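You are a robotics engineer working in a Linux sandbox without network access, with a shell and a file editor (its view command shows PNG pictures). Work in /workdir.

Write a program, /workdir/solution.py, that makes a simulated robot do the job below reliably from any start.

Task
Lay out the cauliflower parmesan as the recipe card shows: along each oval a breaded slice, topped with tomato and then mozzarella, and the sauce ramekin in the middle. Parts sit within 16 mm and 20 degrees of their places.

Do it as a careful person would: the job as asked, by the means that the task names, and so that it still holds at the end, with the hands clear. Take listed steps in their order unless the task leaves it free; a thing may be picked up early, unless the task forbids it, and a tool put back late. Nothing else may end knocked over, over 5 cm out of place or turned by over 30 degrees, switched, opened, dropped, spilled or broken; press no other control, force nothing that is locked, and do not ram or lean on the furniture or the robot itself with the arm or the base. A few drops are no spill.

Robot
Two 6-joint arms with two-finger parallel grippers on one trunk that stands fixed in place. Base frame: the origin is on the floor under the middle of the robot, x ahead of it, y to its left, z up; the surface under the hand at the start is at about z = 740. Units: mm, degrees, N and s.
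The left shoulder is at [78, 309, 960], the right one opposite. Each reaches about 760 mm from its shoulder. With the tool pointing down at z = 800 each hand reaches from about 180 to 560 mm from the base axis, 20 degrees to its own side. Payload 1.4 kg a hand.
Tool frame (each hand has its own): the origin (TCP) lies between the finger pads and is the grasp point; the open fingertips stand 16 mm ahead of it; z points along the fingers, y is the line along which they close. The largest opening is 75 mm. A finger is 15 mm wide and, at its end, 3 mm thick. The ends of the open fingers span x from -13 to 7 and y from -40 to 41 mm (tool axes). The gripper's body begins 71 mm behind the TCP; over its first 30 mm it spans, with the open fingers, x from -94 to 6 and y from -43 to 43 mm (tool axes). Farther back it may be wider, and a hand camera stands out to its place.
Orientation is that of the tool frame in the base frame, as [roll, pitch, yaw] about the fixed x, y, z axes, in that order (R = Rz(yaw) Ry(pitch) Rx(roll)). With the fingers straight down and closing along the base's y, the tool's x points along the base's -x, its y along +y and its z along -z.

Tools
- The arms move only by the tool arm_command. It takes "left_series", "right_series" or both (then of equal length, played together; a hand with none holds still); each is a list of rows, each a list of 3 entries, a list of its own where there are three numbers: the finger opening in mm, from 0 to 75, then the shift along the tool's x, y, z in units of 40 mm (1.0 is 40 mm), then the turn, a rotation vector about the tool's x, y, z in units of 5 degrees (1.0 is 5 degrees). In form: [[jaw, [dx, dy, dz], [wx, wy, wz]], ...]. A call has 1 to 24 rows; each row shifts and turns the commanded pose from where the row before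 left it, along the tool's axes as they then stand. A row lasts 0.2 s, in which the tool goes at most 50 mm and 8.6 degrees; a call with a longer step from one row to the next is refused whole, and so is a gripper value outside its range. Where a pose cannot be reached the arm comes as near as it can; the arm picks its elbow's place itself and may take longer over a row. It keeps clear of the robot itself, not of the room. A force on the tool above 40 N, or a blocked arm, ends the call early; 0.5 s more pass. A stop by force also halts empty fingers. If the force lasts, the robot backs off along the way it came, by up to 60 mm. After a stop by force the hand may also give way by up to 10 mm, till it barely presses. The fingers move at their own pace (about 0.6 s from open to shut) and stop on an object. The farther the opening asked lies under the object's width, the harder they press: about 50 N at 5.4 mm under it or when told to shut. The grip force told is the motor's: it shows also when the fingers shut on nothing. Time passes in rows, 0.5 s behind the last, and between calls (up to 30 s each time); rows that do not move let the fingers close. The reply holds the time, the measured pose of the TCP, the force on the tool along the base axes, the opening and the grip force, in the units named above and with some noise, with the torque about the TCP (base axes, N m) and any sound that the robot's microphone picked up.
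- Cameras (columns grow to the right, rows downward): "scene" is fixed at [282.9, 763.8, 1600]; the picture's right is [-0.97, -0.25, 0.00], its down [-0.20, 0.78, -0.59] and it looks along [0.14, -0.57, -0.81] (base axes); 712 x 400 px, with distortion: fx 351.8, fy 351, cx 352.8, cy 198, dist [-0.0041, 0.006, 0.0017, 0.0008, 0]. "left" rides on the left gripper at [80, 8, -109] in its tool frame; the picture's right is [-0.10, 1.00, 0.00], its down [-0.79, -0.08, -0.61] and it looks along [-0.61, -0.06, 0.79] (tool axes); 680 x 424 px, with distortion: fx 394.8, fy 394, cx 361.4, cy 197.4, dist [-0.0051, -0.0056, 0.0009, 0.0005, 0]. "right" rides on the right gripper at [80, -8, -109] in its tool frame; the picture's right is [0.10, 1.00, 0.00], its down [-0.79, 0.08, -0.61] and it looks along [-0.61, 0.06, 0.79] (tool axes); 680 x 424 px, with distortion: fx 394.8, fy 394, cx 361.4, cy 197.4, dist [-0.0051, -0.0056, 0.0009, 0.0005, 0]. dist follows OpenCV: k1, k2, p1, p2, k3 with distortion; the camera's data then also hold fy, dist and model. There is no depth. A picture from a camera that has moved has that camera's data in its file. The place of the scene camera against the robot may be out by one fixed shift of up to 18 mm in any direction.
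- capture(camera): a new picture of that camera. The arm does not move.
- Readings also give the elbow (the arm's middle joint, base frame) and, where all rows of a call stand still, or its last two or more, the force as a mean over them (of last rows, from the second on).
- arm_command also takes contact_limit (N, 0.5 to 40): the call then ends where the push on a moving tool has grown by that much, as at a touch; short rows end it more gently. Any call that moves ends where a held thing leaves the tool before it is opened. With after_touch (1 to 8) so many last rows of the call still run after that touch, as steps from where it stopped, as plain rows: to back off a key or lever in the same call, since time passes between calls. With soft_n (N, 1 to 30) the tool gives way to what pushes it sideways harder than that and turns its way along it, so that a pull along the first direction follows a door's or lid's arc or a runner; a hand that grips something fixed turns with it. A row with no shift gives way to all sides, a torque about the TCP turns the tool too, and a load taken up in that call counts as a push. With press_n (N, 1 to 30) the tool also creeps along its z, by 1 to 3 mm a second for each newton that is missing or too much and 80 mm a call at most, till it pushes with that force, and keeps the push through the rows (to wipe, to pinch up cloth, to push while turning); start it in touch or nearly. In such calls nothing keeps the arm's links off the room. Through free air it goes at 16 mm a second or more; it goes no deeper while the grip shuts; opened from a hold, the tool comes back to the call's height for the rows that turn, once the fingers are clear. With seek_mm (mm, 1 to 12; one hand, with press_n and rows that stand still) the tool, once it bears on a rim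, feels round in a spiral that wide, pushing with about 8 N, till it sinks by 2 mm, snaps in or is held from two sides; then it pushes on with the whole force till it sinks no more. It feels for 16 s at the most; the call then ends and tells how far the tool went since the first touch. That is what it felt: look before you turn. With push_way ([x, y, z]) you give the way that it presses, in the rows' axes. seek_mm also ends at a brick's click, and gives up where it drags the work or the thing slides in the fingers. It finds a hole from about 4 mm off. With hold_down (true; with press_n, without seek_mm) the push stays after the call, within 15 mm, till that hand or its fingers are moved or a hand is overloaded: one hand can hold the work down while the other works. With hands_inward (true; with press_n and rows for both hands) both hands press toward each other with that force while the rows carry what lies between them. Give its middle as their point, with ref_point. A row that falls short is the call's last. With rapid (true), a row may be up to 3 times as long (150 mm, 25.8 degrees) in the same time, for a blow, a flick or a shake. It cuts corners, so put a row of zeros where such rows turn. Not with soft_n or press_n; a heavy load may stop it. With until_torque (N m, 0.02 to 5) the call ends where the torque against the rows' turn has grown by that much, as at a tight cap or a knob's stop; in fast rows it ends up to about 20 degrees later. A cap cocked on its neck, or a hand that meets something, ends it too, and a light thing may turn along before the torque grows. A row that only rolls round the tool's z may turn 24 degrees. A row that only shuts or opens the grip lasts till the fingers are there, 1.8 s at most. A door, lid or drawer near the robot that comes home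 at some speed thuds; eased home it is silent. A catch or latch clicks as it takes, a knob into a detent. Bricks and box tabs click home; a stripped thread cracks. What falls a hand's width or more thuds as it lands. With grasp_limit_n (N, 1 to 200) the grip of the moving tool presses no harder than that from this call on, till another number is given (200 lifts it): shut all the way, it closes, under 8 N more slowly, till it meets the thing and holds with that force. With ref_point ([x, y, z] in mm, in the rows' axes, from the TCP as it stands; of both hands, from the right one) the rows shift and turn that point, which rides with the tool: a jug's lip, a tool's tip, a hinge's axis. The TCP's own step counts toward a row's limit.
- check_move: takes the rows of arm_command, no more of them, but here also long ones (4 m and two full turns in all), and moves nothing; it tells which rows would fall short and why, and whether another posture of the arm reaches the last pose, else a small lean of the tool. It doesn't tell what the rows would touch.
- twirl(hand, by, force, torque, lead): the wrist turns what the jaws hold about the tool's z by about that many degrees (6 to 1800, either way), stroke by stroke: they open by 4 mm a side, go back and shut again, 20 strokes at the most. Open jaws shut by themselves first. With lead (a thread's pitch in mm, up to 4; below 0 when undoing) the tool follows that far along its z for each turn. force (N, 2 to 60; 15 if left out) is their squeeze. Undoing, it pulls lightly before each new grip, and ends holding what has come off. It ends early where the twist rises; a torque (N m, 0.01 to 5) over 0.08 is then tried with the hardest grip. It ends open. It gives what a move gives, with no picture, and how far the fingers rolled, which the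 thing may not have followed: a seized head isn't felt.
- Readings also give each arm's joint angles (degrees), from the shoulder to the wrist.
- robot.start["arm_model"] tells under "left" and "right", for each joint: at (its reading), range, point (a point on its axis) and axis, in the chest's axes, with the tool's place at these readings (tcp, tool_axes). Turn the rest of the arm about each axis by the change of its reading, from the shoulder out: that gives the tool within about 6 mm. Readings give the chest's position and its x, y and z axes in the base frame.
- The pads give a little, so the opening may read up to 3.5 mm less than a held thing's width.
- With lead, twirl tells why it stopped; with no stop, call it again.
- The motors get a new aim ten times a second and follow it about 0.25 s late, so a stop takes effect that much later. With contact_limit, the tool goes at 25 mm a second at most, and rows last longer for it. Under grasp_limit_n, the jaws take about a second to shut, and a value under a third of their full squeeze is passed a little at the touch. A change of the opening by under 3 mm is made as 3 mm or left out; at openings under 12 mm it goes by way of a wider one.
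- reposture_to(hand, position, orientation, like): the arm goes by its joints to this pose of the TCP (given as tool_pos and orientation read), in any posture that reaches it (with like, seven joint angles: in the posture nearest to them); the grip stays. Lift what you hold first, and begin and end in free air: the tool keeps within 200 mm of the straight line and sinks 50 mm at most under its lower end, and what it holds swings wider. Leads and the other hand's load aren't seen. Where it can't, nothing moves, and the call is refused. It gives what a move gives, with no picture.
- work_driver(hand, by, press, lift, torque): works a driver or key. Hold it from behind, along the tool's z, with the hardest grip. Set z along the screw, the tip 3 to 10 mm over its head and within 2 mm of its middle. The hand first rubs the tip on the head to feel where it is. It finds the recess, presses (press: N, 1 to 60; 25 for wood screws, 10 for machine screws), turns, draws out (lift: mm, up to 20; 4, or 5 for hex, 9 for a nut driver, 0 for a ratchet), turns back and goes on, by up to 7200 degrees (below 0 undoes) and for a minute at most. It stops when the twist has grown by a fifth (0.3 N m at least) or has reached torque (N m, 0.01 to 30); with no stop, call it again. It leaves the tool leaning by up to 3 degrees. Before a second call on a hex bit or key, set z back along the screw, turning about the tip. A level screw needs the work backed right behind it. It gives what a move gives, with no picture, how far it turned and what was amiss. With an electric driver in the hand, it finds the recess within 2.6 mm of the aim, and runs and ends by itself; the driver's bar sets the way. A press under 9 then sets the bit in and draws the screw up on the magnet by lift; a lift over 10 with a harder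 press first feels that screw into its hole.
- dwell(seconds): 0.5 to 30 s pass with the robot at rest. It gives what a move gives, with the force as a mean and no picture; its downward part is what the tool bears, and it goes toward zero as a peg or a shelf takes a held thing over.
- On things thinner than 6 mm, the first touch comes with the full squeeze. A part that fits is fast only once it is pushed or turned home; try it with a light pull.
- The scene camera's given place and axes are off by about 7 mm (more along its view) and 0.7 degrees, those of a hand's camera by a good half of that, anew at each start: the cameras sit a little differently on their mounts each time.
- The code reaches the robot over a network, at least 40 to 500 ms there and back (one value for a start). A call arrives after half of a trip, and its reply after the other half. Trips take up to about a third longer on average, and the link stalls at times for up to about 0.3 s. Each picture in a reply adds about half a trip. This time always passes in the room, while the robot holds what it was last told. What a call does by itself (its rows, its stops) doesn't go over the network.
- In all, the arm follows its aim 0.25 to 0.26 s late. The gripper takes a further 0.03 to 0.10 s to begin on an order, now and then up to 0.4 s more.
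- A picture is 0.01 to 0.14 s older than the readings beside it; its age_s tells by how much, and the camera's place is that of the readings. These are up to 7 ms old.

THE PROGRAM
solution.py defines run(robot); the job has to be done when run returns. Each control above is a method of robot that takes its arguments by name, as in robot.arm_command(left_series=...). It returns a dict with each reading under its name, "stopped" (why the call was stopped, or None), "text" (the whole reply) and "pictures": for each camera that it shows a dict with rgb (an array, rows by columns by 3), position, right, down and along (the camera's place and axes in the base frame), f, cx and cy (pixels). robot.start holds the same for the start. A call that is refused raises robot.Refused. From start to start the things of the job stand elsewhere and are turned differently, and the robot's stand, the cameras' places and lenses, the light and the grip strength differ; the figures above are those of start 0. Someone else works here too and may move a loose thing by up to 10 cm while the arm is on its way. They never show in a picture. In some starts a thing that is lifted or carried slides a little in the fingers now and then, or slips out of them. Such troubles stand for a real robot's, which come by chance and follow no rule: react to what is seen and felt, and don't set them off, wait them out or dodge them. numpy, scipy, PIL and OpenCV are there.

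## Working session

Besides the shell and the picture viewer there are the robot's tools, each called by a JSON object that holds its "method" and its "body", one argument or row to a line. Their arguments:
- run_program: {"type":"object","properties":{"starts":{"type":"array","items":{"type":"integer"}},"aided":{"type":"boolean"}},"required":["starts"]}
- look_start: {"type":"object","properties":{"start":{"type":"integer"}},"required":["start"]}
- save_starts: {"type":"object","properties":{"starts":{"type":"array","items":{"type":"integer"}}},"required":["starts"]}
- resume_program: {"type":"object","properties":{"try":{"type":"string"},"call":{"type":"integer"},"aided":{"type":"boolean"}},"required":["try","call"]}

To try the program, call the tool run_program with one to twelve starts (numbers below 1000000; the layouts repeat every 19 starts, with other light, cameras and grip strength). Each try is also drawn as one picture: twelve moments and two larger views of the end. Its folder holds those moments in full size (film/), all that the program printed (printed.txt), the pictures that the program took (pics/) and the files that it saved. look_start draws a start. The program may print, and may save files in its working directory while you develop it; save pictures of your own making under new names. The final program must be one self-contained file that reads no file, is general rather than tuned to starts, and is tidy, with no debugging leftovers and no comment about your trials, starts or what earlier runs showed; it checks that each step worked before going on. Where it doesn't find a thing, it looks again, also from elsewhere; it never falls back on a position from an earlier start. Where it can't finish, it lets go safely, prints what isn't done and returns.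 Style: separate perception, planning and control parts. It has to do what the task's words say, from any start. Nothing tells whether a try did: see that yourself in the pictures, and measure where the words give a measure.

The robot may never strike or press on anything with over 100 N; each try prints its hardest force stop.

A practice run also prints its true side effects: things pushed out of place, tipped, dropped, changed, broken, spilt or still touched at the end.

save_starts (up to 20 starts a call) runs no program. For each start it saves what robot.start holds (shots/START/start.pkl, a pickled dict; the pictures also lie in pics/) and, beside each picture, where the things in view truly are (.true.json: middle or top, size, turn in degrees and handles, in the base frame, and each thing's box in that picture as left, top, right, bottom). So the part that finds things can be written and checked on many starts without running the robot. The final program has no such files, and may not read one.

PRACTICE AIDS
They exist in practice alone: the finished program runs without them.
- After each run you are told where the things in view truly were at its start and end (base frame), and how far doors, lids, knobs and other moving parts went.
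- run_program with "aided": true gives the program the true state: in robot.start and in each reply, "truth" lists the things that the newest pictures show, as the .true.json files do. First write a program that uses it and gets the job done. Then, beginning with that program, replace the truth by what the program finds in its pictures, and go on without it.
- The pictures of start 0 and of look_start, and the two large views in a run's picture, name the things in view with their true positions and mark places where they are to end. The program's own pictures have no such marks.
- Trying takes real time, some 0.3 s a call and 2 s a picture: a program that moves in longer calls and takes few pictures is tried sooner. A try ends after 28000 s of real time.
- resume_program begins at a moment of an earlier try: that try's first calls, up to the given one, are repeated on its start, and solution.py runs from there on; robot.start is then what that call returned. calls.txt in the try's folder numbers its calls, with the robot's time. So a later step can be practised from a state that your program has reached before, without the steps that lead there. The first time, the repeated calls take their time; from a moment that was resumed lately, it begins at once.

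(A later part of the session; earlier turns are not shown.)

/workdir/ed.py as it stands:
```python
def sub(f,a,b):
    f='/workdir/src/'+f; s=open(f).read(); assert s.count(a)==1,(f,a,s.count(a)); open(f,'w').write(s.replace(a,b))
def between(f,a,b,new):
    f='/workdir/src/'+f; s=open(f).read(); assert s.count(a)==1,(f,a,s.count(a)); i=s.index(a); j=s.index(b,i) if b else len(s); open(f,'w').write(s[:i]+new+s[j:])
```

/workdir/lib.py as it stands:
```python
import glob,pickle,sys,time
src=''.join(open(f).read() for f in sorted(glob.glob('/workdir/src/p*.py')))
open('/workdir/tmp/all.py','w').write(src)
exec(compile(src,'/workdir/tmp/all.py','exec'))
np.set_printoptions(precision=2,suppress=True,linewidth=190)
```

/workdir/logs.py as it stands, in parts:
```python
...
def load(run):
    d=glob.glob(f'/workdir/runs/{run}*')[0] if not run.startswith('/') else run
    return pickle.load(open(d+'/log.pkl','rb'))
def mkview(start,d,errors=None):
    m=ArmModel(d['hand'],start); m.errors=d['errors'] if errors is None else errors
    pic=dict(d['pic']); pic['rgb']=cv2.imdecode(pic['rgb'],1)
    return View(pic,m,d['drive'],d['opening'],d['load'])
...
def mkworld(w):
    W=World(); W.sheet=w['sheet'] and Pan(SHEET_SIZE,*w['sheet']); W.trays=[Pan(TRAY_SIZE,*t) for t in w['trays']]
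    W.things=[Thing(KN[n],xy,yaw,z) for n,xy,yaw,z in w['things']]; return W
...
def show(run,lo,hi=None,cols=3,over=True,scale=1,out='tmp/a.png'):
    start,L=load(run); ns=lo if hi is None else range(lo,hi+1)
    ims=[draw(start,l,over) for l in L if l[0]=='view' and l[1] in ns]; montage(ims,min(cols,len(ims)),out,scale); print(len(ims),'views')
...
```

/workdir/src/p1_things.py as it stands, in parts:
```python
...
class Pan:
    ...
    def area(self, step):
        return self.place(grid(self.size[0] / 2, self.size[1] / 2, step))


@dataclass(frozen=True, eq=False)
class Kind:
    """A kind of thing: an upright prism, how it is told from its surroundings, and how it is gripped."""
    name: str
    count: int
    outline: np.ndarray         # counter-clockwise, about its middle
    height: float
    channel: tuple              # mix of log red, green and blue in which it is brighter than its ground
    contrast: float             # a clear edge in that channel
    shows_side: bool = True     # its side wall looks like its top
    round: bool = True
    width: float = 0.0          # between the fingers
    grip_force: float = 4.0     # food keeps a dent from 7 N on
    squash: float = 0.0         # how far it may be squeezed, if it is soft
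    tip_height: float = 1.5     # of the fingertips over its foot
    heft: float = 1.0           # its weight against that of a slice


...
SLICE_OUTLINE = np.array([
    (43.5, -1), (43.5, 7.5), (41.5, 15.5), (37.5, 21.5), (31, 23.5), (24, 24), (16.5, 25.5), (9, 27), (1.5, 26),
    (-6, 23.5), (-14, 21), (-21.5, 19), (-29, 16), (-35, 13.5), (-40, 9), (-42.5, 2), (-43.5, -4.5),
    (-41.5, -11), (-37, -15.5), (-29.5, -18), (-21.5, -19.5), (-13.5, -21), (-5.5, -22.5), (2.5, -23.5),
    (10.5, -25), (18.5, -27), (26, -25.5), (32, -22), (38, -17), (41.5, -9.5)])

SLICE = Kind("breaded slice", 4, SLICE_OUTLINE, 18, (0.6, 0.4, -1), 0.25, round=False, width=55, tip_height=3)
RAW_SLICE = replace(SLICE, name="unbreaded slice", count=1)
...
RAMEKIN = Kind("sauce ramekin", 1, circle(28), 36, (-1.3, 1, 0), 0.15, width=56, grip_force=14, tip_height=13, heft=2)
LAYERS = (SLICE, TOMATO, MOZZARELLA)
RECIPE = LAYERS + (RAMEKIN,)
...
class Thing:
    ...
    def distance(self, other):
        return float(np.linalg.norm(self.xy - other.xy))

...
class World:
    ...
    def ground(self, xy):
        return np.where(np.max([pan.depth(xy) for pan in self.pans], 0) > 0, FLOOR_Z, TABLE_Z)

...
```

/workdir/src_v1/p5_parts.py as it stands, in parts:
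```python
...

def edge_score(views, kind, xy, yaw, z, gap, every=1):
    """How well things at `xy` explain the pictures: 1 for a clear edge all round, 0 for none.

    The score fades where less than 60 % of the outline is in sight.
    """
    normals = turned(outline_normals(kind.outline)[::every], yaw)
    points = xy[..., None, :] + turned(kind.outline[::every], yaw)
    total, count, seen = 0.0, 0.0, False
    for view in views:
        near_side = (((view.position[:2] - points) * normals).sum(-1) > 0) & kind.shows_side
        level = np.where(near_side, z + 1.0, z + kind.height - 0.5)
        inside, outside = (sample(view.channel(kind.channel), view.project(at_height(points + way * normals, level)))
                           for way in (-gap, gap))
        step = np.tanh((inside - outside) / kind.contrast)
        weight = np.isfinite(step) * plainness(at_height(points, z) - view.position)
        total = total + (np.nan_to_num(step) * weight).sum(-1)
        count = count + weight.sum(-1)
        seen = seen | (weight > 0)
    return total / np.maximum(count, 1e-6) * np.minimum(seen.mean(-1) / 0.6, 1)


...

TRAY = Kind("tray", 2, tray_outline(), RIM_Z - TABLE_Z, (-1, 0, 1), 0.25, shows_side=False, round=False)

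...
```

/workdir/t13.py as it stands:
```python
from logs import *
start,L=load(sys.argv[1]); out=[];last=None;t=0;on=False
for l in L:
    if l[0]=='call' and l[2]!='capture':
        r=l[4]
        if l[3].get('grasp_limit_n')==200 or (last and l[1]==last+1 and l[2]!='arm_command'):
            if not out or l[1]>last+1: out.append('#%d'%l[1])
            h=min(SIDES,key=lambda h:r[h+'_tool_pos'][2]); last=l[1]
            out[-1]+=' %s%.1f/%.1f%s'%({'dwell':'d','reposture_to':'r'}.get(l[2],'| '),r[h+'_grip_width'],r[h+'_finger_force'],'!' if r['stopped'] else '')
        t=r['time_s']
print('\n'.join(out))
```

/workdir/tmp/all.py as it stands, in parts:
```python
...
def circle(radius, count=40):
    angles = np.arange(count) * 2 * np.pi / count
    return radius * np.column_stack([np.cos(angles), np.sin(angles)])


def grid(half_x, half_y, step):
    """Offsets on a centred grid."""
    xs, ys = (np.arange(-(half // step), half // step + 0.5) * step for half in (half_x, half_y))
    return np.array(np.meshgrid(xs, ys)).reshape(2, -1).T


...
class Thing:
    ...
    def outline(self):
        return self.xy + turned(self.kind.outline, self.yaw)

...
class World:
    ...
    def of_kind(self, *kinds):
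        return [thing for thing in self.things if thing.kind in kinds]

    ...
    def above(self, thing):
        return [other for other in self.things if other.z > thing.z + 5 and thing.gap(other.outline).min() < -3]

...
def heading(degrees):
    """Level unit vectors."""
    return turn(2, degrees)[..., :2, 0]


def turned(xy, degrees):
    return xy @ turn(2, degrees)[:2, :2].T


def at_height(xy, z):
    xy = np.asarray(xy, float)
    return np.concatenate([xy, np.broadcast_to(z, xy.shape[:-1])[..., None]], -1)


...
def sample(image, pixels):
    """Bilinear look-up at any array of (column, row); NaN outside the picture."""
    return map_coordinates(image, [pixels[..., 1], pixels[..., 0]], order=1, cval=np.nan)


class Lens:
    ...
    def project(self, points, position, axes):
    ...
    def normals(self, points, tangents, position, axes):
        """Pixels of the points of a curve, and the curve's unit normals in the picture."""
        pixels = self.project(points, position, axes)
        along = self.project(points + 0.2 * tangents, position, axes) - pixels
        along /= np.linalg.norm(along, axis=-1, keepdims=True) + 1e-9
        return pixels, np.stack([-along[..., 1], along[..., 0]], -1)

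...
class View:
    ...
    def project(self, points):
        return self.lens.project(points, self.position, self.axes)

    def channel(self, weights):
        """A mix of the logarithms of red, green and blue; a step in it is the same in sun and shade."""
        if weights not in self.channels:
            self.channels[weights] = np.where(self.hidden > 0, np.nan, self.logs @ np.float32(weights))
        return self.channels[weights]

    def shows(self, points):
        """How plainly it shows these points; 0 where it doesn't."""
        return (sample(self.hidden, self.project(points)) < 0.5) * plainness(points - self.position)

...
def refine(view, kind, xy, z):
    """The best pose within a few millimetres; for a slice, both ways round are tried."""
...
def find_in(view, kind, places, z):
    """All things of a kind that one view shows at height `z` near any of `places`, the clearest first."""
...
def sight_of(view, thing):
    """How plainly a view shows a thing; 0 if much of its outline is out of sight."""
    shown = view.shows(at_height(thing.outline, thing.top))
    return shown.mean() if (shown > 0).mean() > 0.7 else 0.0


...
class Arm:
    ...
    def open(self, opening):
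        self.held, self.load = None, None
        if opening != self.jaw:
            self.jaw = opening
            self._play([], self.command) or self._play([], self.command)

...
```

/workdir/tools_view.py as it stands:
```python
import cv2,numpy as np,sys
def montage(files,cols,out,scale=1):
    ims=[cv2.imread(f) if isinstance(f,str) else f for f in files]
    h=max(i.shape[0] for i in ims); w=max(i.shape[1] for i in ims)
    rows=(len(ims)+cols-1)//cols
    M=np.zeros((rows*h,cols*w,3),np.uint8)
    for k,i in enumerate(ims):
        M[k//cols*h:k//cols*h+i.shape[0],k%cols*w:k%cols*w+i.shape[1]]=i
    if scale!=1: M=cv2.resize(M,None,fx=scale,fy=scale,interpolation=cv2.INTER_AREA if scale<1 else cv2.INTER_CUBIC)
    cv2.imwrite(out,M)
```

```bash
cd /workdir && cat > t18.py <<'E'
from logs import *
start,L=load('012_start3')
for l in L:
    if l[0]=='view' and l[1] in (237,383,443): print(l[1],[t for t in l[2]['truth'] if 'tomato' in t['name'] or 'mozz' in t['name']][:3])
import json
S=set()
for f in glob.glob('shots/*/**/*.true.json',recursive=True):
    d=json.load(open(f)); d=d if isinstance(d,list) else d.get('things',d)
    for t in d: S.add((t['name'][:12],tuple(t['size'])))
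print(sorted(S))
E
python t18.py | cut -c1-1200; python -c "
from logs import *
show('012_start3',[237,329,383,443],cols=2)"
```

```text
237 [{'name': 'tomato slice', 'centre': [340.0, -264.0, 749.0], 'size': [52.0, 52.0, 11.0], 'yaw': -89.0, 'tilt': 0, 'foot_top_z': [744.0, 755.0]}, {'name': 'vegan mozzarella slice', 'centre': [339.0, -191.0, 749.0], 'size': [41.0, 41.0, 11.0], 'yaw': -89.0, 'tilt': 0, 'foot_top_z': [744.0, 755.0]}, {'name': 'tomato slice', 'centre': [439.0, -189.0, 749.0], 'size': [52.0, 52.0, 11.0], 'yaw': -39.0, 'tilt': 0, 'foot_top_z': [744.0, 755.0]}]
383 [{'name': 'tomato slice', 'centre': [397.0, 182.0, 767.0], 'size': [52.0, 52.0, 11.0], 'yaw': -47.0, 'tilt': 0, 'foot_top_z': [762.0, 773.0]}, {'name': 'vegan mozzarella slice', 'centre': [340.0, -194.0, 749.0], 'size': [41.0, 41.0, 11.0], 'yaw': -89.0, 'tilt': 0, 'foot_top_z': [744.0, 755.0]}, {'name': 'tomato slice', 'centre': [440.0, -192.0, 749.0], 'size': [52.0, 52.0, 11.0], 'yaw': -39.0, 'tilt': 0, 'foot_top_z': [744.0, 755.0]}]
443 [{'name': 'tomato slice', 'centre': [397.0, 182.0, 767.0], 'size': [52.0, 52.0, 11.0], 'yaw': -47.0, 'tilt': 0, 'foot_top_z': [762.0, 773.0]}, {'name': 'vegan mozzarella slice', 'centre': [340.0, -194.0, 749.0], 'size': [41.0, 41.0, 11.0], 'yaw': -89.0, 'tilt': 0, 'foot_top_z': [744.0, 755.0]}, {'name': 'tomato slice', 'centre': [490.0, 172.0, 767.0], 'size': [52.0, 52.0, 11.0], 'yaw': 15.0, 'tilt': 0, 'foot_top_z': [762.0, 773.0]}]
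[('breaded caul', (92.0, 58.0, 18.0)), ('cauliflower ', (240.0, 330.0, 14.0)), ('lined baking', (304.0, 224.0, 14.0)), ('sauce rameki', (56.0, 56.0, 36.0)), ('tomato slice', (52.0, 52.0, 11.0)), ('topping tray', (240.0, 330.0, 14.0)), ('unbreaded ca', (88.0, 55.0, 16.0)), ('vegan mozzar', (41.0, 41.0, 11.0))]
4 views
```

View /workdir/tmp/a.png

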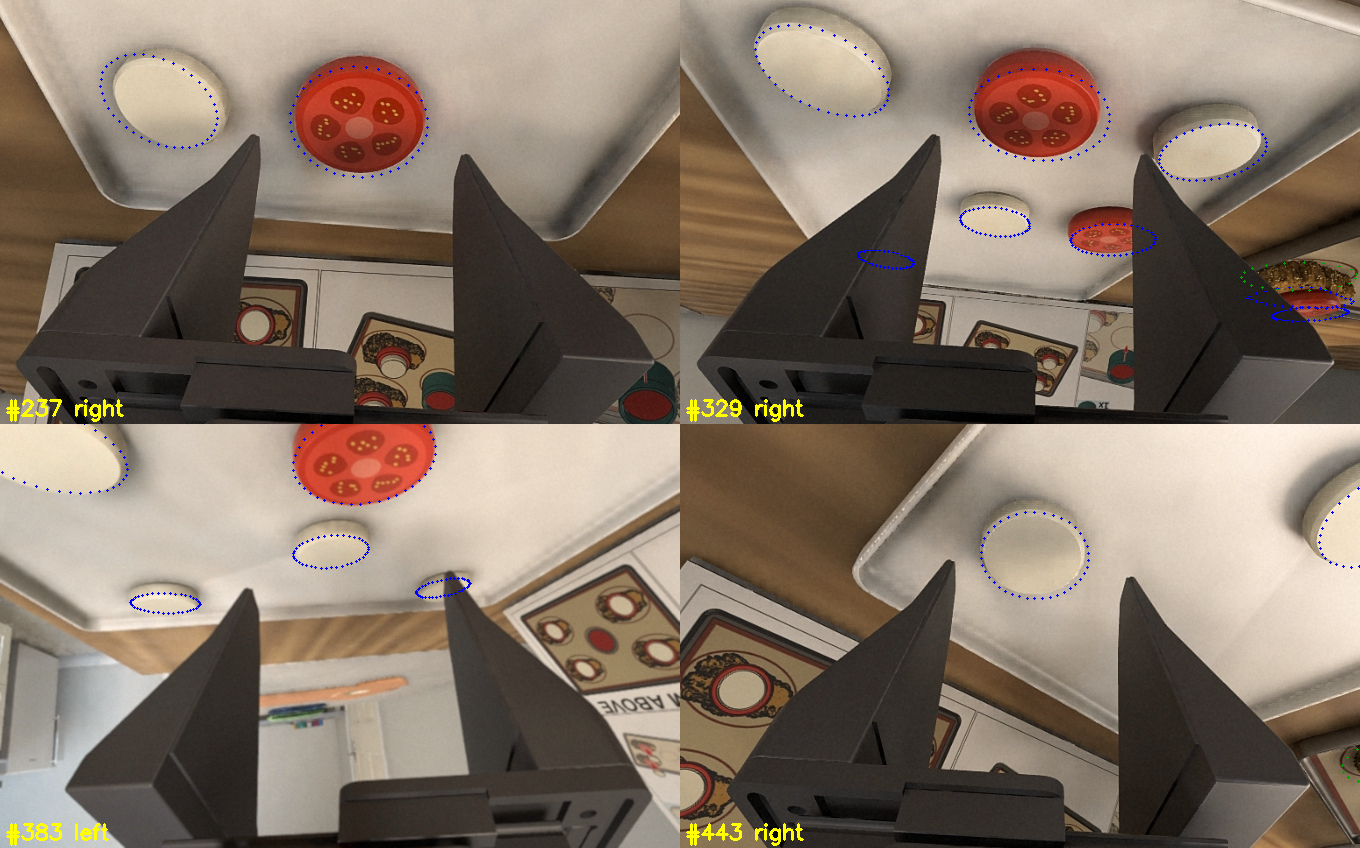

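```bash
cd /workdir && cat > t19.py <<'E'
from logs import *
def silhouette(kind,foot,cam,bevel):
    # support points of a rounded cylinder seen from cam
    n=heading(np.arange(0,360,7.5)); R=kind.outline[0,0]; h=kind.height
    out=[]
    xy=foot[:2]+n*R
    d=cam-at_height(xy,foot[2]+h/2); a=(d[:,:2]*n).sum(1); 
    el=np.arctan2(-a,d[:,2])  # elevation of the outward normal
    nn=np.column_stack([n*np.cos(el)[:,None],np.sin(el)])
    c=at_height(foot[:2]+n*(R-bevel),foot[2]+h/2+np.sign(el)*(h/2-bevel))
    return c+bevel*nn, at_height(turned(n,90),0.0), el
def fit3(v,t,bevel=1.5,lin=True):
    foot=at_height(t.xy,t.z); ch=v.channel(t.kind.channel)
    if lin:
        rgb=cv2.GaussianBlur(v.rgb.astype(np.float32),(0,0),.9); ch=np.where(v.hidden>0,np.nan,-rgb[...,1]/100)
    for reach in (14,6,3):
        p,tg,el=silhouette(t.kind,foot,v.position,bevel); px,nm=v.lens.normals(p,tg,v.position,v.axes)
        c=v.project(foot+[0,0,5.5]); nm*=np.sign(((px-c)*nm).sum(1))[:,None]
        st=np.arange(-reach-1,reach+1.01,.25); pr=sample(v.channel(t.kind.channel) if reach>3 else ch,px[:,None]+st[:,None]*nm[:,None]); sl=pr[:,:-8]-pr[:,8:]
        ok=np.isfinite(sl).all(1); sl=np.nan_to_num(sl); ok&=sl.max(1)>.1
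        if ok.sum()<24: return None
        w=np.clip(sl-.6*sl.max(1,keepdims=True),0,None)+1e-9; e=px+(w@st[4:-4]/w.sum(1))[:,None]*nm
        f=least_squares(lambda x:((v.project(p+x-foot)-e)*nm).sum(1)[ok],foot,loss='cauchy',f_scale=.7); foot=f.x
    return foot,np.median(abs(f.fun))
if __name__=='__main__':
  for run in sys.argv[1:]:
    start,L=load(run)
    for l in L:
        if l[0]!='view' or l[2]['pose'][2]>880: continue
        v=mkview(start,l[2]); W=mkworld(l[2]['world']); o=[]
        for t in W.of_kind(TOMATO):
            if W.above(t) or np.linalg.norm(v.position-at_height(t.xy,t.z))>240 or (v.shows(t.body)>0).mean()<.9: continue
            f=find_in(v,TOMATO,t.xy+grid(12,12,4),t.z); f=f[0] if f else t
            r=[fit3(v,f,1.5,lin) for lin in (0,1)]
            if all(x is not None for x in r): o.append('%s d%.0f %+.1f %+.1f (%.2f)'%('SHEET' if t.z>750 else 'tray',np.linalg.norm(v.position-r[0][0]),r[0][0][2]-t.z,r[1][0][2]-t.z,r[1][1]))
        if o: print(run[-1],l[1],l[2]['hand'][0],v.joints.round(),' | '.join(o))
E
python t19.py 012_start3 012_start1
```

```text
3 233 r [ 6. 54. 59. 58.  1. 10.] tray d213 -9.7 -7.8 (0.15)
3 237 r [ 5. 53. 71. 43. -1. -3.] tray d172 -8.3 -7.3 (0.20)
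3 261 r [37. 67. 35. 70. -1. -8.] SHEET d204 -14.0 -10.3 (1.10)
3 263 r [42. 61. 45. 73. -0. 54.] SHEET d214 -13.1 -10.5 (1.29)
3 265 r [ -2.  24. 108.  41.   6.  56.] tray d223 -8.4 -6.3 (0.15) | tray d240 -5.1 -4.1 (0.18)
3 269 r [ -2.  37. 102.  37.   4.  54.] tray d171 -7.2 -5.9 (0.16)
3 292 r [44. 48. 70. 57. -1. -5.] SHEET d207 -11.1 -9.4 (0.99)
3 294 r [  9.  13. 127.  32.   1.   9.] tray d210 -7.1 -5.1 (0.16)
3 297 r [  7.   8. 149.  -3.   2.   4.] tray d163 -4.3 -3.3 (0.15)
3 324 r [  8.  13. 126.  33.   0.   9.] tray d221 -16.5 -15.4 (1.09)
3 326 r [  5.  12. 125.  38.  -6. -67.] tray d228 -15.6 -13.2 (0.97) | tray d242 -8.4 -7.0 (0.15)
3 329 r [  8.   8. 148.  -3.   1.   4.] tray d171 -9.2 -8.0 (1.28)
3 345 r [  8.  13. 126.  33.   0.   9.] tray d220 -16.4 -15.5 (0.90)
3 347 r [  5.  12. 125.  39.  -6. -67.] tray d228 -15.4 -13.3 (1.02) | tray d243 -8.2 -6.7 (0.14)
3 350 r [  7.   8. 149.  -4.   1.   5.] tray d171 -9.6 -7.8 (1.45)
3 412 l [-50.  72.  39.  36. -13. -17.] tray d162 -2.6 -1.6 (0.46)
3 435 l [-18.  41.  76.  55.  -6. -24.] SHEET d223 -7.5 -7.5 (0.38)
3 517 r [ 57.  54.  54.  58. -20. -58.] SHEET d237 -11.6 -11.2 (0.97)
3 538 l [-26.  31.  94.  51.  -0.  23.] SHEET d238 -15.2 -14.1 (1.13)
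3 540 l [-26.  18. 115.  45.  -6. -59.] SHEET d230 -13.2 -10.8 (0.84)
1 229 l [-54.  69.  31.  77.  -1.  -2.] tray d215 -5.7 -3.9 (0.29)
1 233 l [-55.  62.  54.  57.  -1.  -6.] tray d229 -2.0 -0.4 (0.42) | tray d175 -4.1 -2.9 (0.16)
1 254 l [-17.  35.  91.  49.  -1.  -1.] SHEET d202 -5.4 -4.6 (0.50)
1 257 r [18. 39. 88. 48.  3.  5.] tray d228 -10.7 -8.6 (0.13)
1 262 r [ 19.  37. 101.  28.   1.  -5.] tray d183 -8.4 -7.2 (0.10)
1 284 r [46. 60. 39. 67.  3.  4.] SHEET d235 -8.4 -7.0 (0.26)
1 286 r [ 12.  19. 118.  39.   4.  31.] tray d228 -9.8 -7.3 (0.12)
1 289 r [ 15.  25. 122.  29.   4.  30.] tray d183 -8.0 -6.7 (0.17)
1 313 r [ 64.  59.  49.  74.   1. -14.] SHEET d214 -5.6 -4.7 (0.27)
1 318 l [-66.  61.  48.  65.  -1.   3.] tray d218 -2.6 -0.3 (0.28)
1 322 l [-69.  64.  51.  55.  -1.  -2.] tray d170 -2.1 -0.9 (0.21)
1 342 l [-20.   8. 127.  41.  -9. -67.] SHEET d244 -5.9 -4.9 (0.26)
1 349 l [-31.   6. 135.  36.  -1.  -2.] SHEET d192 -5.0 -3.8 (0.49)
1 392 l [-25.  20. 116.  39.  -4. -50.] SHEET d211 -5.0 -4.4 (0.35)
1 400 l [-18.  38.  88.  50.  -0.  -1.] SHEET d231 -6.0 -5.2 (0.50)
1 414 r [59. 55. 56. 66.  3. 14.] SHEET d245 -6.1 -4.9 (0.27) | SHEET d222 -3.0 -3.0 (0.45)
1 452 r [63. 58. 49. 60.  1. -5.] SHEET d231 -1.0 +2.7 (0.49)
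```

```bash
cd /workdir && for r in 012_start1 012_start2 012_start3 010_start0; do echo $r; python t13.py $r; grep " grip " runs/$r/trace.txt | awk '{printf "%s %s/%s  ", $1,$3,$4} END {print ""}'; done
```

```text
012_start1
#236 | 56.4/0.2 | 52.4/0.0 | 47.4/1.8! r47.3/1.6 d47.3/1.7 d47.3/1.7 | 43.2/4.5 d43.2/4.2 d43.2/4.7
#265 | 56.0/0.1 | 53.0/0.1 | 47.0/2.0! r46.9/1.7 d46.9/1.8 d46.9/1.5 | 43.6/3.4! r43.7/4.4 d43.7/3.7 d43.7/3.9
#291 | 56.8/0.1 | 52.7/0.0 | 47.0/1.4! r47.0/1.6 d47.0/1.3 d47.0/1.5 | 43.7/3.4! r43.8/3.8 d43.8/3.9 d43.7/4.2
#329 | 56.2/0.6 | 52.7/2.8 | 48.7/0.0! r49.0/0.5 d49.0/0.7 d49.0/1.2 | 42.0/4.7! r45.7/6.6 d43.4/4.0 d43.4/3.3
#131 54.8/4.0  #150 54.8/7.0  #172 55.4/2.8  #191 53.0/3.5  #213 54.5/6.1  #244 43.2/4.7  #274 43.7/3.9  #300 43.7/4.2  #338 43.4/3.3  #388 39.8/5.6  #410 40.2/6.7  #429 39.8/5.8  #448 40.0/6.5  #472 55.8/9.8  
012_start2
#219 | 56.6/0.3 | 52.5/0.8 | 47.7/1.9! r47.7/1.1 d47.7/1.2 d47.7/0.8 | 43.3/3.5 d43.3/4.0 d43.3/4.5
#249 | 56.2/0.0 | 52.2/0.0 | 48.5/1.1! r48.5/0.8 d48.5/1.1 d48.5/0.7 | 42.5/3.9! r42.9/4.6 d42.9/3.9 d42.9/4.2
#312 | 55.9/0.0 | 52.9/0.1 | 47.7/0.8! r47.4/1.5 d47.4/1.1 d47.4/1.5 | 44.8/0.1! r44.0/1.2 d44.0/0.9 d44.0/0.7
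#350 | 57.0/0.3 | 52.9/0.0 | 47.7/1.4! r47.7/1.3 d47.4/1.5 d47.4/1.1 | 43.7/7.6 d44.0/1.1 d44.0/1.0
#407 | 56.2/0.0 | 52.2/0.1 | 48.5/0.7! r48.5/0.7 d48.5/0.7 d48.5/0.4 | 43.7/2.1 d44.0/3.8 d44.0/3.2
#132 52.5/6.3  #152 52.2/6.1  #175 55.1/5.3  #197 53.6/2.7  #227 43.3/4.5  #258 42.9/4.2  #321 44.0/0.7  #358 44.0/1.0  #415 44.0/3.2  #435 40.7/2.6  #486 39.6/6.5  #508 40.0/5.8  #560 40.0/5.8  #591 55.9/9.7  
012_start3
#240 | 56.2/0.1 | 53.0/0.1 | 47.2/2.3! r46.8/1.6 d46.8/1.8 d46.8/1.7 | 44.1/0.4! r44.5/1.6 d44.5/1.3 d44.5/1.3
#271 | 56.2/0.1 | 52.3/0.0 | 47.2/1.6! r47.2/1.5 d47.2/1.6 d47.2/1.9 | 44.1/0.1! r44.5/1.8 d44.5/1.6 d44.5/1.4
#299 | 56.2/0.1 | 52.3/0.0 | 48.4/0.8 d48.4/0.8 d48.4/0.7 | 44.9/0.6 d44.9/0.0 d44.9/0.3
#352 | 56.6/0.1 | 52.6/0.1 | 48.8/0.2 d48.8/0.1 d48.8/0.0 | 43.3/0.9! r43.3/1.2 d43.3/1.2 d43.3/1.4
#415 | 56.2/0.0 | 52.3/0.0 | 47.6/0.8! r47.6/1.6 d47.6/1.3 d47.6/1.3 | 44.5/8.5 d43.3/4.4 d43.3/3.6
#136 52.6/7.2  #156 52.6/3.6  #175 51.9/6.2  #196 53.4/7.0  #216 53.4/4.9  #249 44.5/1.3  #280 44.5/1.4  #306 44.9/0.3  #360 43.3/1.4  #423 43.3/3.6  #447 40.2/5.1  #468 40.2/5.6  #493 39.8/6.4  #513 39.8/6.9  #535 40.2/7.6  #557 55.4/16.5  
010_start0

#140 55.6/3.3  #165 52.6/4.6  #210 52.6/3.9  #236 52.9/4.0  #261 55.3/4.5  #291 44.6/3.4  #327 45.4/0.7  #351 45.7/1.7  #382 44.5/3.6  #413 40.0/7.2  #443 39.8/5.3  #467 40.0/6.0  #494 39.4/7.3  #528 55.3/15.0  
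```

```bash
cd /workdir && cat > t20.py <<'E'
from logs import *
from t19 import fit3
for run in sys.argv[1:]:
    start,L=load(run)
    for l in L:
        if l[0]!='view' or l[2]['pose'][2]>960 or l[2]['load'] is not None: continue
        v=mkview(start,l[2]); P=[];Q=[];sz=[]
        T=[t for t in l[2]['truth'] if t['foot_top_z'][0]<746 and ('tomato' in t['name'] or 'mozz' in t['name'])]
        if len(T)<4: continue
        for k,nm in ((TOMATO,'tomato'),(MOZZARELLA,'mozz')):
            TT=[np.array(t['centre'][:2]) for t in T if nm in t['name']]
            if not TT: continue
            F=find_in(v,k,np.vstack([c+grid(36,36,4) for c in TT]),744.)
            for f in F:
                c=min(TT,key=lambda c:np.linalg.norm(c-f.xy))
                if np.linalg.norm(c-f.xy)<36 and sight_of(v,f)>.3:
                    P.append(f.xy);Q.append(c)
                    if k is TOMATO:
                        r=fit3(v,f)
                        if r and r[1]<.4: sz.append((v.position[2]-750)/(v.position[2]-r[0][2]-6))
        if len(P)<4: continue
        P=np.array(P)@[1,1j];Q=np.array(Q)@[1,1j]; p=P-P.mean();q=Q-Q.mean(); a=np.vdot(q,p)/np.vdot(q,q)
        print(run[-1],l[1],l[2]['hand'][0],v.joints[:3].round(),'h%.0f n%d scale %.3f res %.1f'%(v.position[2]-750,len(P),abs(a),abs(p-a*q).std()+abs(p-a*q).mean()),'-> dz %.1f'%((v.position[2]-750)*(1-1/abs(a))),'tomato size',np.round(sz,3))
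E
python t20.py 012_start3 012_start1 012_start2 2>&1 | cut -c1-150
```

```text
3 102 r [ 2. 23. 86.] h298 n6 scale 0.994 res 1.2 -> dz -1.9 tomato size [0.97 0.96 0.96 0.96]
3 106 r [  2.   4. 116.] h269 n6 scale 0.995 res 1.5 -> dz -1.3 tomato size [0.97 0.97 0.96 0.97]
3 109 r [ 5. 40. 71.] h243 n5 scale 0.991 res 1.2 -> dz -2.1 tomato size [0.97 0.97 0.96]
3 112 r [ 20.  12. 107.] h262 n6 scale 1.004 res 1.4 -> dz 1.1 tomato size [0.97 0.98 0.97 0.98]
3 114 r [ 9. 35. 75.] h273 n6 scale 0.991 res 0.9 -> dz -2.4 tomato size [0.96 0.97 0.97]
3 119 r [ -5.   6. 105.] h296 n8 scale 0.995 res 1.0 -> dz -1.6 tomato size [0.96 0.96 0.96 0.97]
3 123 r [33. 22. 84.] h268 n7 scale 1.001 res 1.5 -> dz 0.2 tomato size [0.97 0.99 0.98 0.98]
3 265 r [ -2.  24. 108.] h180 n4 scale 0.986 res 0.7 -> dz -2.5 tomato size [0.97]
3 294 r [  9.  13. 127.] h172 n5 scale 0.993 res 1.0 -> dz -1.1 tomato size [0.97 0.97]
3 315 r [ -7.  -5. 116.] h313 n4 scale 0.996 res 1.7 -> dz -1.2 tomato size []
3 318 r [ 30.  -0. 113.] h285 n4 scale 1.002 res 1.7 -> dz 0.5 tomato size [0.97]
3 324 r [  8.  13. 126.] h174 n4 scale 0.995 res 1.2 -> dz -1.0 tomato size [0.97]
3 336 r [ -8.  -5. 116.] h312 n4 scale 0.995 res 2.0 -> dz -1.5 tomato size []
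3 340 r [ 30.  -0. 113.] h286 n4 scale 1.002 res 1.7 -> dz 0.5 tomato size [0.97]
3 397 r [ 22.   9. 103.] h300 n4 scale 0.997 res 0.5 -> dz -1.0 tomato size [0.97]
1 105 r [ 19.  20. 101.] h260 n7 scale 0.995 res 1.1 -> dz -1.4 tomato size [0.96 0.96 0.96 0.97]
1 107 r [ 28.   3. 115.] h290 n6 scale 0.995 res 1.3 -> dz -1.3 tomato size [0.97 0.97 0.96 0.96]
1 110 r [ 31.  14. 102.] h287 n6 scale 0.995 res 0.8 -> dz -1.5 tomato size [0.96 0.97 0.98]
1 113 r [ 25.   2. 118.] h285 n7 scale 0.992 res 1.2 -> dz -2.2 tomato size [0.97 0.97 0.97]
1 116 r [ 23. -18. 129.] h295 n7 scale 0.993 res 1.3 -> dz -1.9 tomato size [0.97 0.97 0.96 0.96]
1 118 r [ 8. 25. 88.] h287 n6 scale 0.982 res 1.1 -> dz -5.3 tomato size [0.96 0.96 0.95]
1 120 r [29. 33. 72.] h312 n5 scale 0.996 res 0.7 -> dz -1.3 tomato size [0.97 0.96 0.97]
1 229 l [-54.  69.  31.] h186 n5 scale 1.013 res 1.2 -> dz 2.3 tomato size [0.98 0.99]
1 233 l [-55.  62.  54.] h136 n4 scale 1.013 res 0.9 -> dz 1.8 tomato size [0.98]
2 51 r [46. 59. 37.] h225 n4 scale 0.992 res 2.1 -> dz -1.8 tomato size [0.97 0.97]
2 106 r [26. 35. 76.] h269 n5 scale 1.003 res 1.4 -> dz 0.7 tomato size [0.97 0.97 0.96 0.96]
2 109 r [27. 47. 71.] h205 n5 scale 0.986 res 1.3 -> dz -2.8 tomato size [0.96 0.96]
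2 111 r [12. 43. 62.] h262 n6 scale 0.992 res 2.0 -> dz -2.1 tomato size [0.96 0.96 0.95 0.95]
2 114 r [44. 16. 91.] h293 n8 scale 0.997 res 2.6 -> dz -0.8 tomato size [0.97 0.97 0.97 0.96]
2 117 r [23. 46. 60.] h262 n5 scale 0.994 res 1.0 -> dz -1.5 tomato size [0.96 0.96 0.96]
2 120 r [36. 53. 55.] h232 n5 scale 0.999 res 1.4 -> dz -0.2 tomato size [0.97 0.97 0.97]
2 122 r [30. 22. 89.] h279 n7 scale 0.992 res 1.8 -> dz -2.3 tomato size [0.96 0.96 0.96 0.96]
2 212 l [-38.  66.  33.] h193 n4 scale 1.022 res 1.6 -> dz 4.2 tomato size [0.99 1.  ]
2 216 l [-37.  64.  50.] h123 n4 scale 1.015 res 2.1 -> dz 1.8 tomato size [0.99]
2 281 r [17. 45. 59.] h248 n5 scale 0.995 res 1.2 -> dz -1.3 tomato size [0.96 0.96]
2 283 r [26. 43. 56.] h280 n4 scale 0.996 res 1.3 -> dz -1.0 tomato size [0.97 0.96]
2 286 r [24. 39. 68.] h282 n6 scale 0.990 res 1.0 -> dz -2.9 tomato size [0.96 0.96]
2 290 r [28. 49. 58.] h239 n4 scale 0.990 res 1.6 -> dz -2.3 tomato size [0.97]
2 295 l [-27.  41.  59.] h275 n4 scale 1.017 res 1.6 -> dz 4.5 tomato size [1.]
```

```bash
cd /workdir && cat > t21.py <<'E'
from logs import *
V=[]
for run in ['012_start1','012_start2','012_start3']:
    start,L=load(run)
    for l in L:
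        if l[0]!='view' or l[2]['pose'][2]>812 or l[2]['load'] is not None: continue
        W=mkworld(l[2]['world']); t=min(W.things,key=lambda t:np.linalg.norm(t.xy-l[2]['pose'][:2])-t.z*1e-3)
        if t.kind is MOZZARELLA: V.append((mkview(start,l[2]),t,l))
for ch,c in (((0,.7,.3),.08),((0,1,0),.08),((0,2,-1),.08),((0,3,-2),.1),((.5,1.5,-1.5),.1),((.5,.5,-1),.04),((0,1,-1),.04)):
  for side in (False,True):
    k=replace(MOZZARELLA,channel=ch,contrast=c,shows_side=side,outline=circle(20))
    print(ch,side,np.array([refine(v,k,t.xy,t.z).score for v,t,l in V]))
ims=[]
for v,t,l in V:
    c=v.project(at_height(t.xy,t.top)).round().astype(int); im=cv2.copyMakeBorder(v.rgb[...,::-1],100,100,100,100,0)[c[1]:c[1]+200,c[0]:c[0]+200]; ims.append(im.copy())
montage(ims,7,'tmp/a.png',1)
E
python t21.py
```

```text
(0, 0.7, 0.3) False [0.52 0.54 0.98 0.98 0.76 0.99 0.61 0.57 0.69 0.61 0.35 0.81 0.9  0.92 0.62]
(0, 0.7, 0.3) True [0.32 0.34 0.7  0.44 0.43 0.99 0.77 0.78 0.71 0.51 0.48 0.34 0.59 0.95 0.58]
(0, 1, 0) False [0.55 0.58 0.99 0.98 0.79 1.   0.62 0.57 0.7  0.67 0.37 0.86 0.92 0.93 0.62]
(0, 1, 0) True [0.39 0.42 0.75 0.44 0.47 1.   0.81 0.81 0.77 0.54 0.5  0.36 0.65 0.96 0.59]
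(0, 2, -1) False [0.7  0.7  1.   0.99 0.84 0.99 0.65 0.57 0.67 0.8  0.48 0.95 0.96 0.94 0.64]
(0, 2, -1) True [0.67 0.67 0.89 0.48 0.54 1.   0.9  0.9  0.91 0.66 0.54 0.42 0.8  0.99 0.6 ]
(0, 3, -2) False [0.81 0.82 1.   0.99 0.85 0.94 0.66 0.66 0.61 0.76 0.52 0.96 0.95 0.89 0.63]
(0, 3, -2) True [0.83 0.81 0.93 0.69 0.63 1.   0.93 0.91 0.95 0.74 0.58 0.55 0.86 0.98 0.62]
(0.5, 1.5, -1.5) False [0.76 0.77 0.95 0.92 0.78 0.73 0.62 0.66 0.65 0.54 0.39 0.86 0.81 0.68 0.55]
(0.5, 1.5, -1.5) True [0.78 0.79 0.87 0.64 0.66 0.95 0.8  0.8  0.89 0.67 0.49 0.56 0.75 0.9  0.6 ]
(0.5, 0.5, -1) False [0.7  0.66 0.7  0.72 0.68 0.67 0.64 0.68 0.86 0.54 0.43 0.79 0.62 0.72 0.4 ]
(0.5, 0.5, -1) True [0.85 0.87 0.9  0.84 0.89 0.75 0.56 0.59 0.82 0.82 0.82 0.84 0.75 0.76 0.84]
(0, 1, -1) False [0.65 0.62 0.65 0.68 0.67 0.64 0.65 0.69 0.82 0.49 0.36 0.76 0.62 0.65 0.4 ]
(0, 1, -1) True [0.81 0.85 0.86 0.79 0.85 0.74 0.59 0.62 0.83 0.8  0.79 0.81 0.75 0.72 0.84]
```

View /workdir/tmp/a.png

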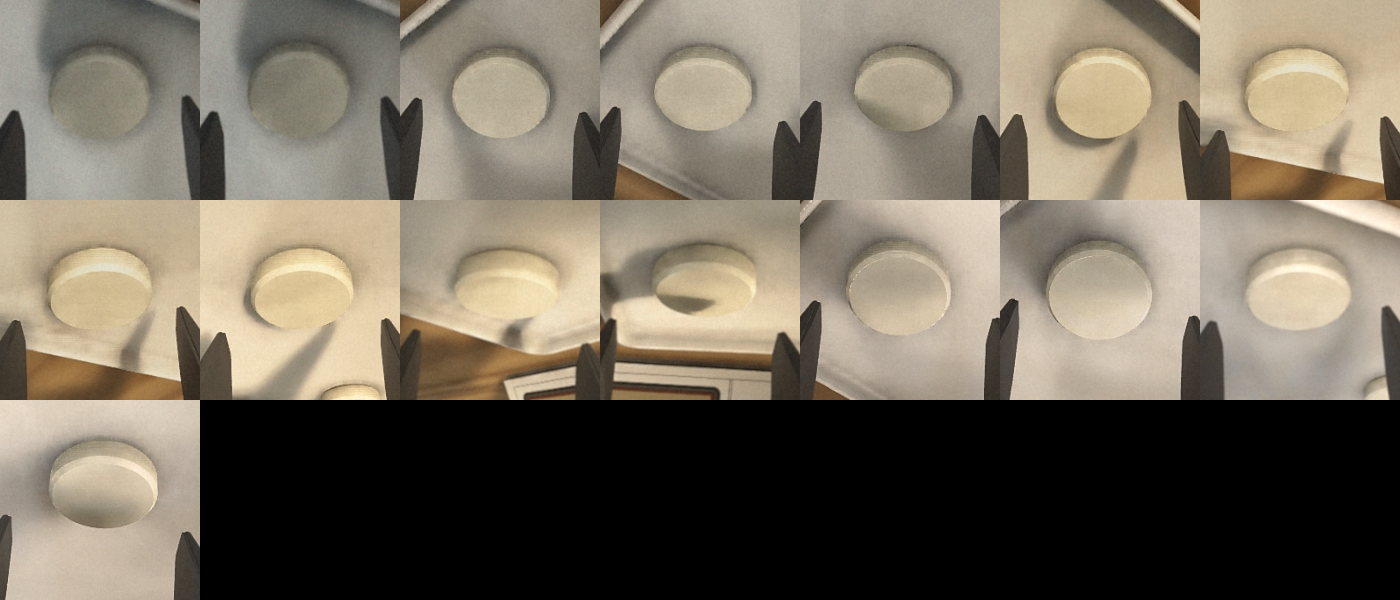

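```bash
cd /workdir && cp -r src src_v2 && python - <<'E'
from ed import *
sub('p1_things.py','''@dataclass(frozen=True, eq=False)
class Kind:''','''@dataclass(frozen=True)
class Cue:
    """How a thing is told from its ground."""
    channel: tuple              # mix of log red, green and blue in which it is the brighter
    contrast: float             # a clear edge in that channel
    shows_side: bool = True     # its side wall looks like its top


@dataclass(frozen=True, eq=False)
class Kind:''')
sub('p1_things.py','''    """A kind of thing: an upright prism, how it is told from its surroundings, and how it is gripped."""''','''    """A kind of thing: an upright prism, how it looks, and how it is gripped."""''')
between('p1_things.py','''    channel: tuple              # mix of log red, green and blue in which it is brighter than''','    round: bool','''    cues: tuple
''')
between('p1_things.py','SLICE = Kind(','LAYERS =','''SLICE = Kind("breaded slice", 4, SLICE_OUTLINE, 18, (Cue((0.6, 0.4, -1), 0.25),), round=False, width=55, tip_height=3)
RAW_SLICE = replace(SLICE, name="unbreaded slice", count=1)
TOMATO = Kind("tomato slice", 4, circle(25.1), 11, (Cue((1, -1, 0), 0.3),), width=50.5, squash=2.5, heft=0.4)
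MOZZARELLA = Kind("mozzarella slice", 4, circle(20.1), 11, (Cue((0, 0.7, 0.3), 0.08, False), Cue((0.4, 0.8, -1), 0.04)),
                  width=41, grip_force=3, heft=0.3)
RAMEKIN = Kind("sauce ramekin", 1, circle(28), 36, (Cue((-1.3, 1, 0), 0.15),),
               width=56, grip_force=14, tip_height=13, heft=2)
''')
sub('p5_parts.py','''def edge_score(views, kind, xy, yaw, z, gap, every=1):
    """How well things at `xy` explain the pictures: 1 for a clear edge all round, 0 for none.

    The score fades where less than 60 % of the outline is in sight.
    """
''','''def edge_score(views, kind, xy, yaw, z, gap, every=1):
    """How well things at `xy` explain the pictures: 1 for a clear edge all round, 0 for none."""
    return np.max([cue_score(views, kind, cue, xy, yaw, z, gap, every) for cue in kind.cues], 0)


def cue_score(views, kind, cue, xy, yaw, z, gap, every):
    """The score fades where less than 60 % of the outline is in sight."""
''')
sub('p5_parts.py','& kind.shows_side','& cue.shows_side')
sub('p5_parts.py','view.channel(kind.channel)','view.channel(cue.channel)')
sub('p5_parts.py','/ kind.contrast','/ cue.contrast')
sub('p5_parts.py','(-1, 0, 1), 0.25, shows_side=False, round=False)','(Cue((-1, 0, 1), 0.25, False),), round=False)')
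E
cat > t22.py <<'E'
from logs import *
from multiprocessing import Pool
A=Cue((0,.7,.3),.08,False)
C=[(A,),(A,Cue((.5,.5,-1),.04)),(A,Cue((.4,.8,-1),.04)),(A,Cue((.4,.8,-1),.06)),(A,Cue((.3,1.1,-1),.06))]
def work(a):
    global MOZZARELLA
    start,l=a; v=mkview(start,l[2]); W=mkworld(l[2]['world']); out=[]
    M=W.of_kind(MOZZARELLA)
    if len(M)<4: return None
    import lib
    for cues in C:
        object.__setattr__(MOZZARELLA,'cues',cues)
        pl=np.vstack([p.area(4.) for p in W.pans]); F=find_in(v,MOZZARELLA,pl,744.)
        vis=[m for m in M if m.z==744 and sight_of(v,m)>.3]
        hit=[min([f.distance(m) for f in F]+[99]) for m in vis]
        fp=[(f.xy.round(),round(f.score,2)) for f in F if all(f.distance(m)>30 for m in M)]
        out.append((len(vis),sum(h<14 for h in hit),len(fp),fp))
    return l[1],out
if __name__=='__main__':
  for run in sys.argv[1:]:
    start,L=load(run); R=[r for r in Pool(6).map(work,[(start,l) for l in L if l[0]=='view'][::2]) if r]
    print(run,[tuple(sum(r[1][i][k] for r in R) for k in range(3)) for i in range(len(C))], [(r[0],r[1][2][3]) for r in R if r[1][2][2]][:6])
E
nproc; time python t22.py 012_start1 012_start2 012_start3 012_start4
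```

```text
2
012_start1 [(29, 27, 62), (29, 29, 63), (29, 29, 67), (29, 29, 64), (29, 29, 65)] [(120, [(array([528., 299.]), 0.66), (array([ 218., -161.]), 0.65)]), (129, [(array([421., 525.]), 0.63)]), (143, [(array([447., -39.]), 0.7), (array([551., 405.]), 0.67), (array([438., 141.]), 0.65)]), (148, [(array([330., 329.]), 0.64), (array([334., 370.]), 0.63), (array([320., 409.]), 0.63)]), (164, [(array([ 278., -195.]), 0.65), (array([202., -64.]), 0.65)]), (170, [(array([218., 265.]), 0.83), (array([413., 251.]), 0.77), (array([189., 242.]), 0.73), (array([339., 321.]), 0.65)])]
012_start2 [(47, 44, 84), (47, 47, 84), (47, 46, 84), (47, 45, 84), (47, 45, 84)] [(106, [(array([ 356., -188.]), 0.63)]), (117, [(array([565., 261.]), 0.63)]), (122, [(array([522.,  12.]), 0.77), (array([442., 152.]), 0.66)]), (130, [(array([460., 534.]), 0.75), (array([379., 629.]), 0.73), (array([643., 638.]), 0.69), (array([481., 621.]), 0.65), (array([378., 696.]), 0.63)]), (145, [(array([379., 509.]), 0.72), (array([642., 506.]), 0.69)]), (150, [(array([443., 727.]), 0.65)])]
012_start3 [(49, 48, 75), (49, 49, 76), (49, 49, 77), (49, 49, 76), (49, 49, 82)] [(102, [(array([489., -69.]), 0.75)]), (109, [(array([ 434., -192.]), 0.7), (array([351., -52.]), 0.63)]), (114, [(array([ 430., -336.]), 0.73)]), (132, [(array([530., 471.]), 0.73), (array([429., 495.]), 0.68), (array([610., 466.]), 0.68)]), (154, [(array([540., 521.]), 0.74), (array([517., 480.]), 0.73), (array([334., 509.]), 0.71), (array([334., 442.]), 0.68), (array([413., 494.]), 0.64)]), (168, [(array([365., 205.]), 0.69), (array([410., 350.]), 0.66), (array([519., 187.]), 0.63)])]
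012_start4 [(17, 16, 33), (17, 17, 34), (17, 17, 34), (17, 16, 33), (17, 16, 34)] [(109, [(array([ 285., -239.]), 0.72)]), (117, [(array([ 540., -394.]), 0.66), (array([535., -71.]), 0.64)]), (122, [(array([489., -90.]), 0.64), (array([ 405., -170.]), 0.62)]), (149, [(array([428., 130.]), 0.7)]), (165, [(array([ 457., -170.]), 0.63), (array([ 543., -174.]), 0.62)]), (172, [(array([542., 133.]), 0.72), (array([479., 290.]), 0.69), (array([440., 188.]), 0.65)])]
real	0m33.314s
user	1m0.510s
sys	0m3.457s
```

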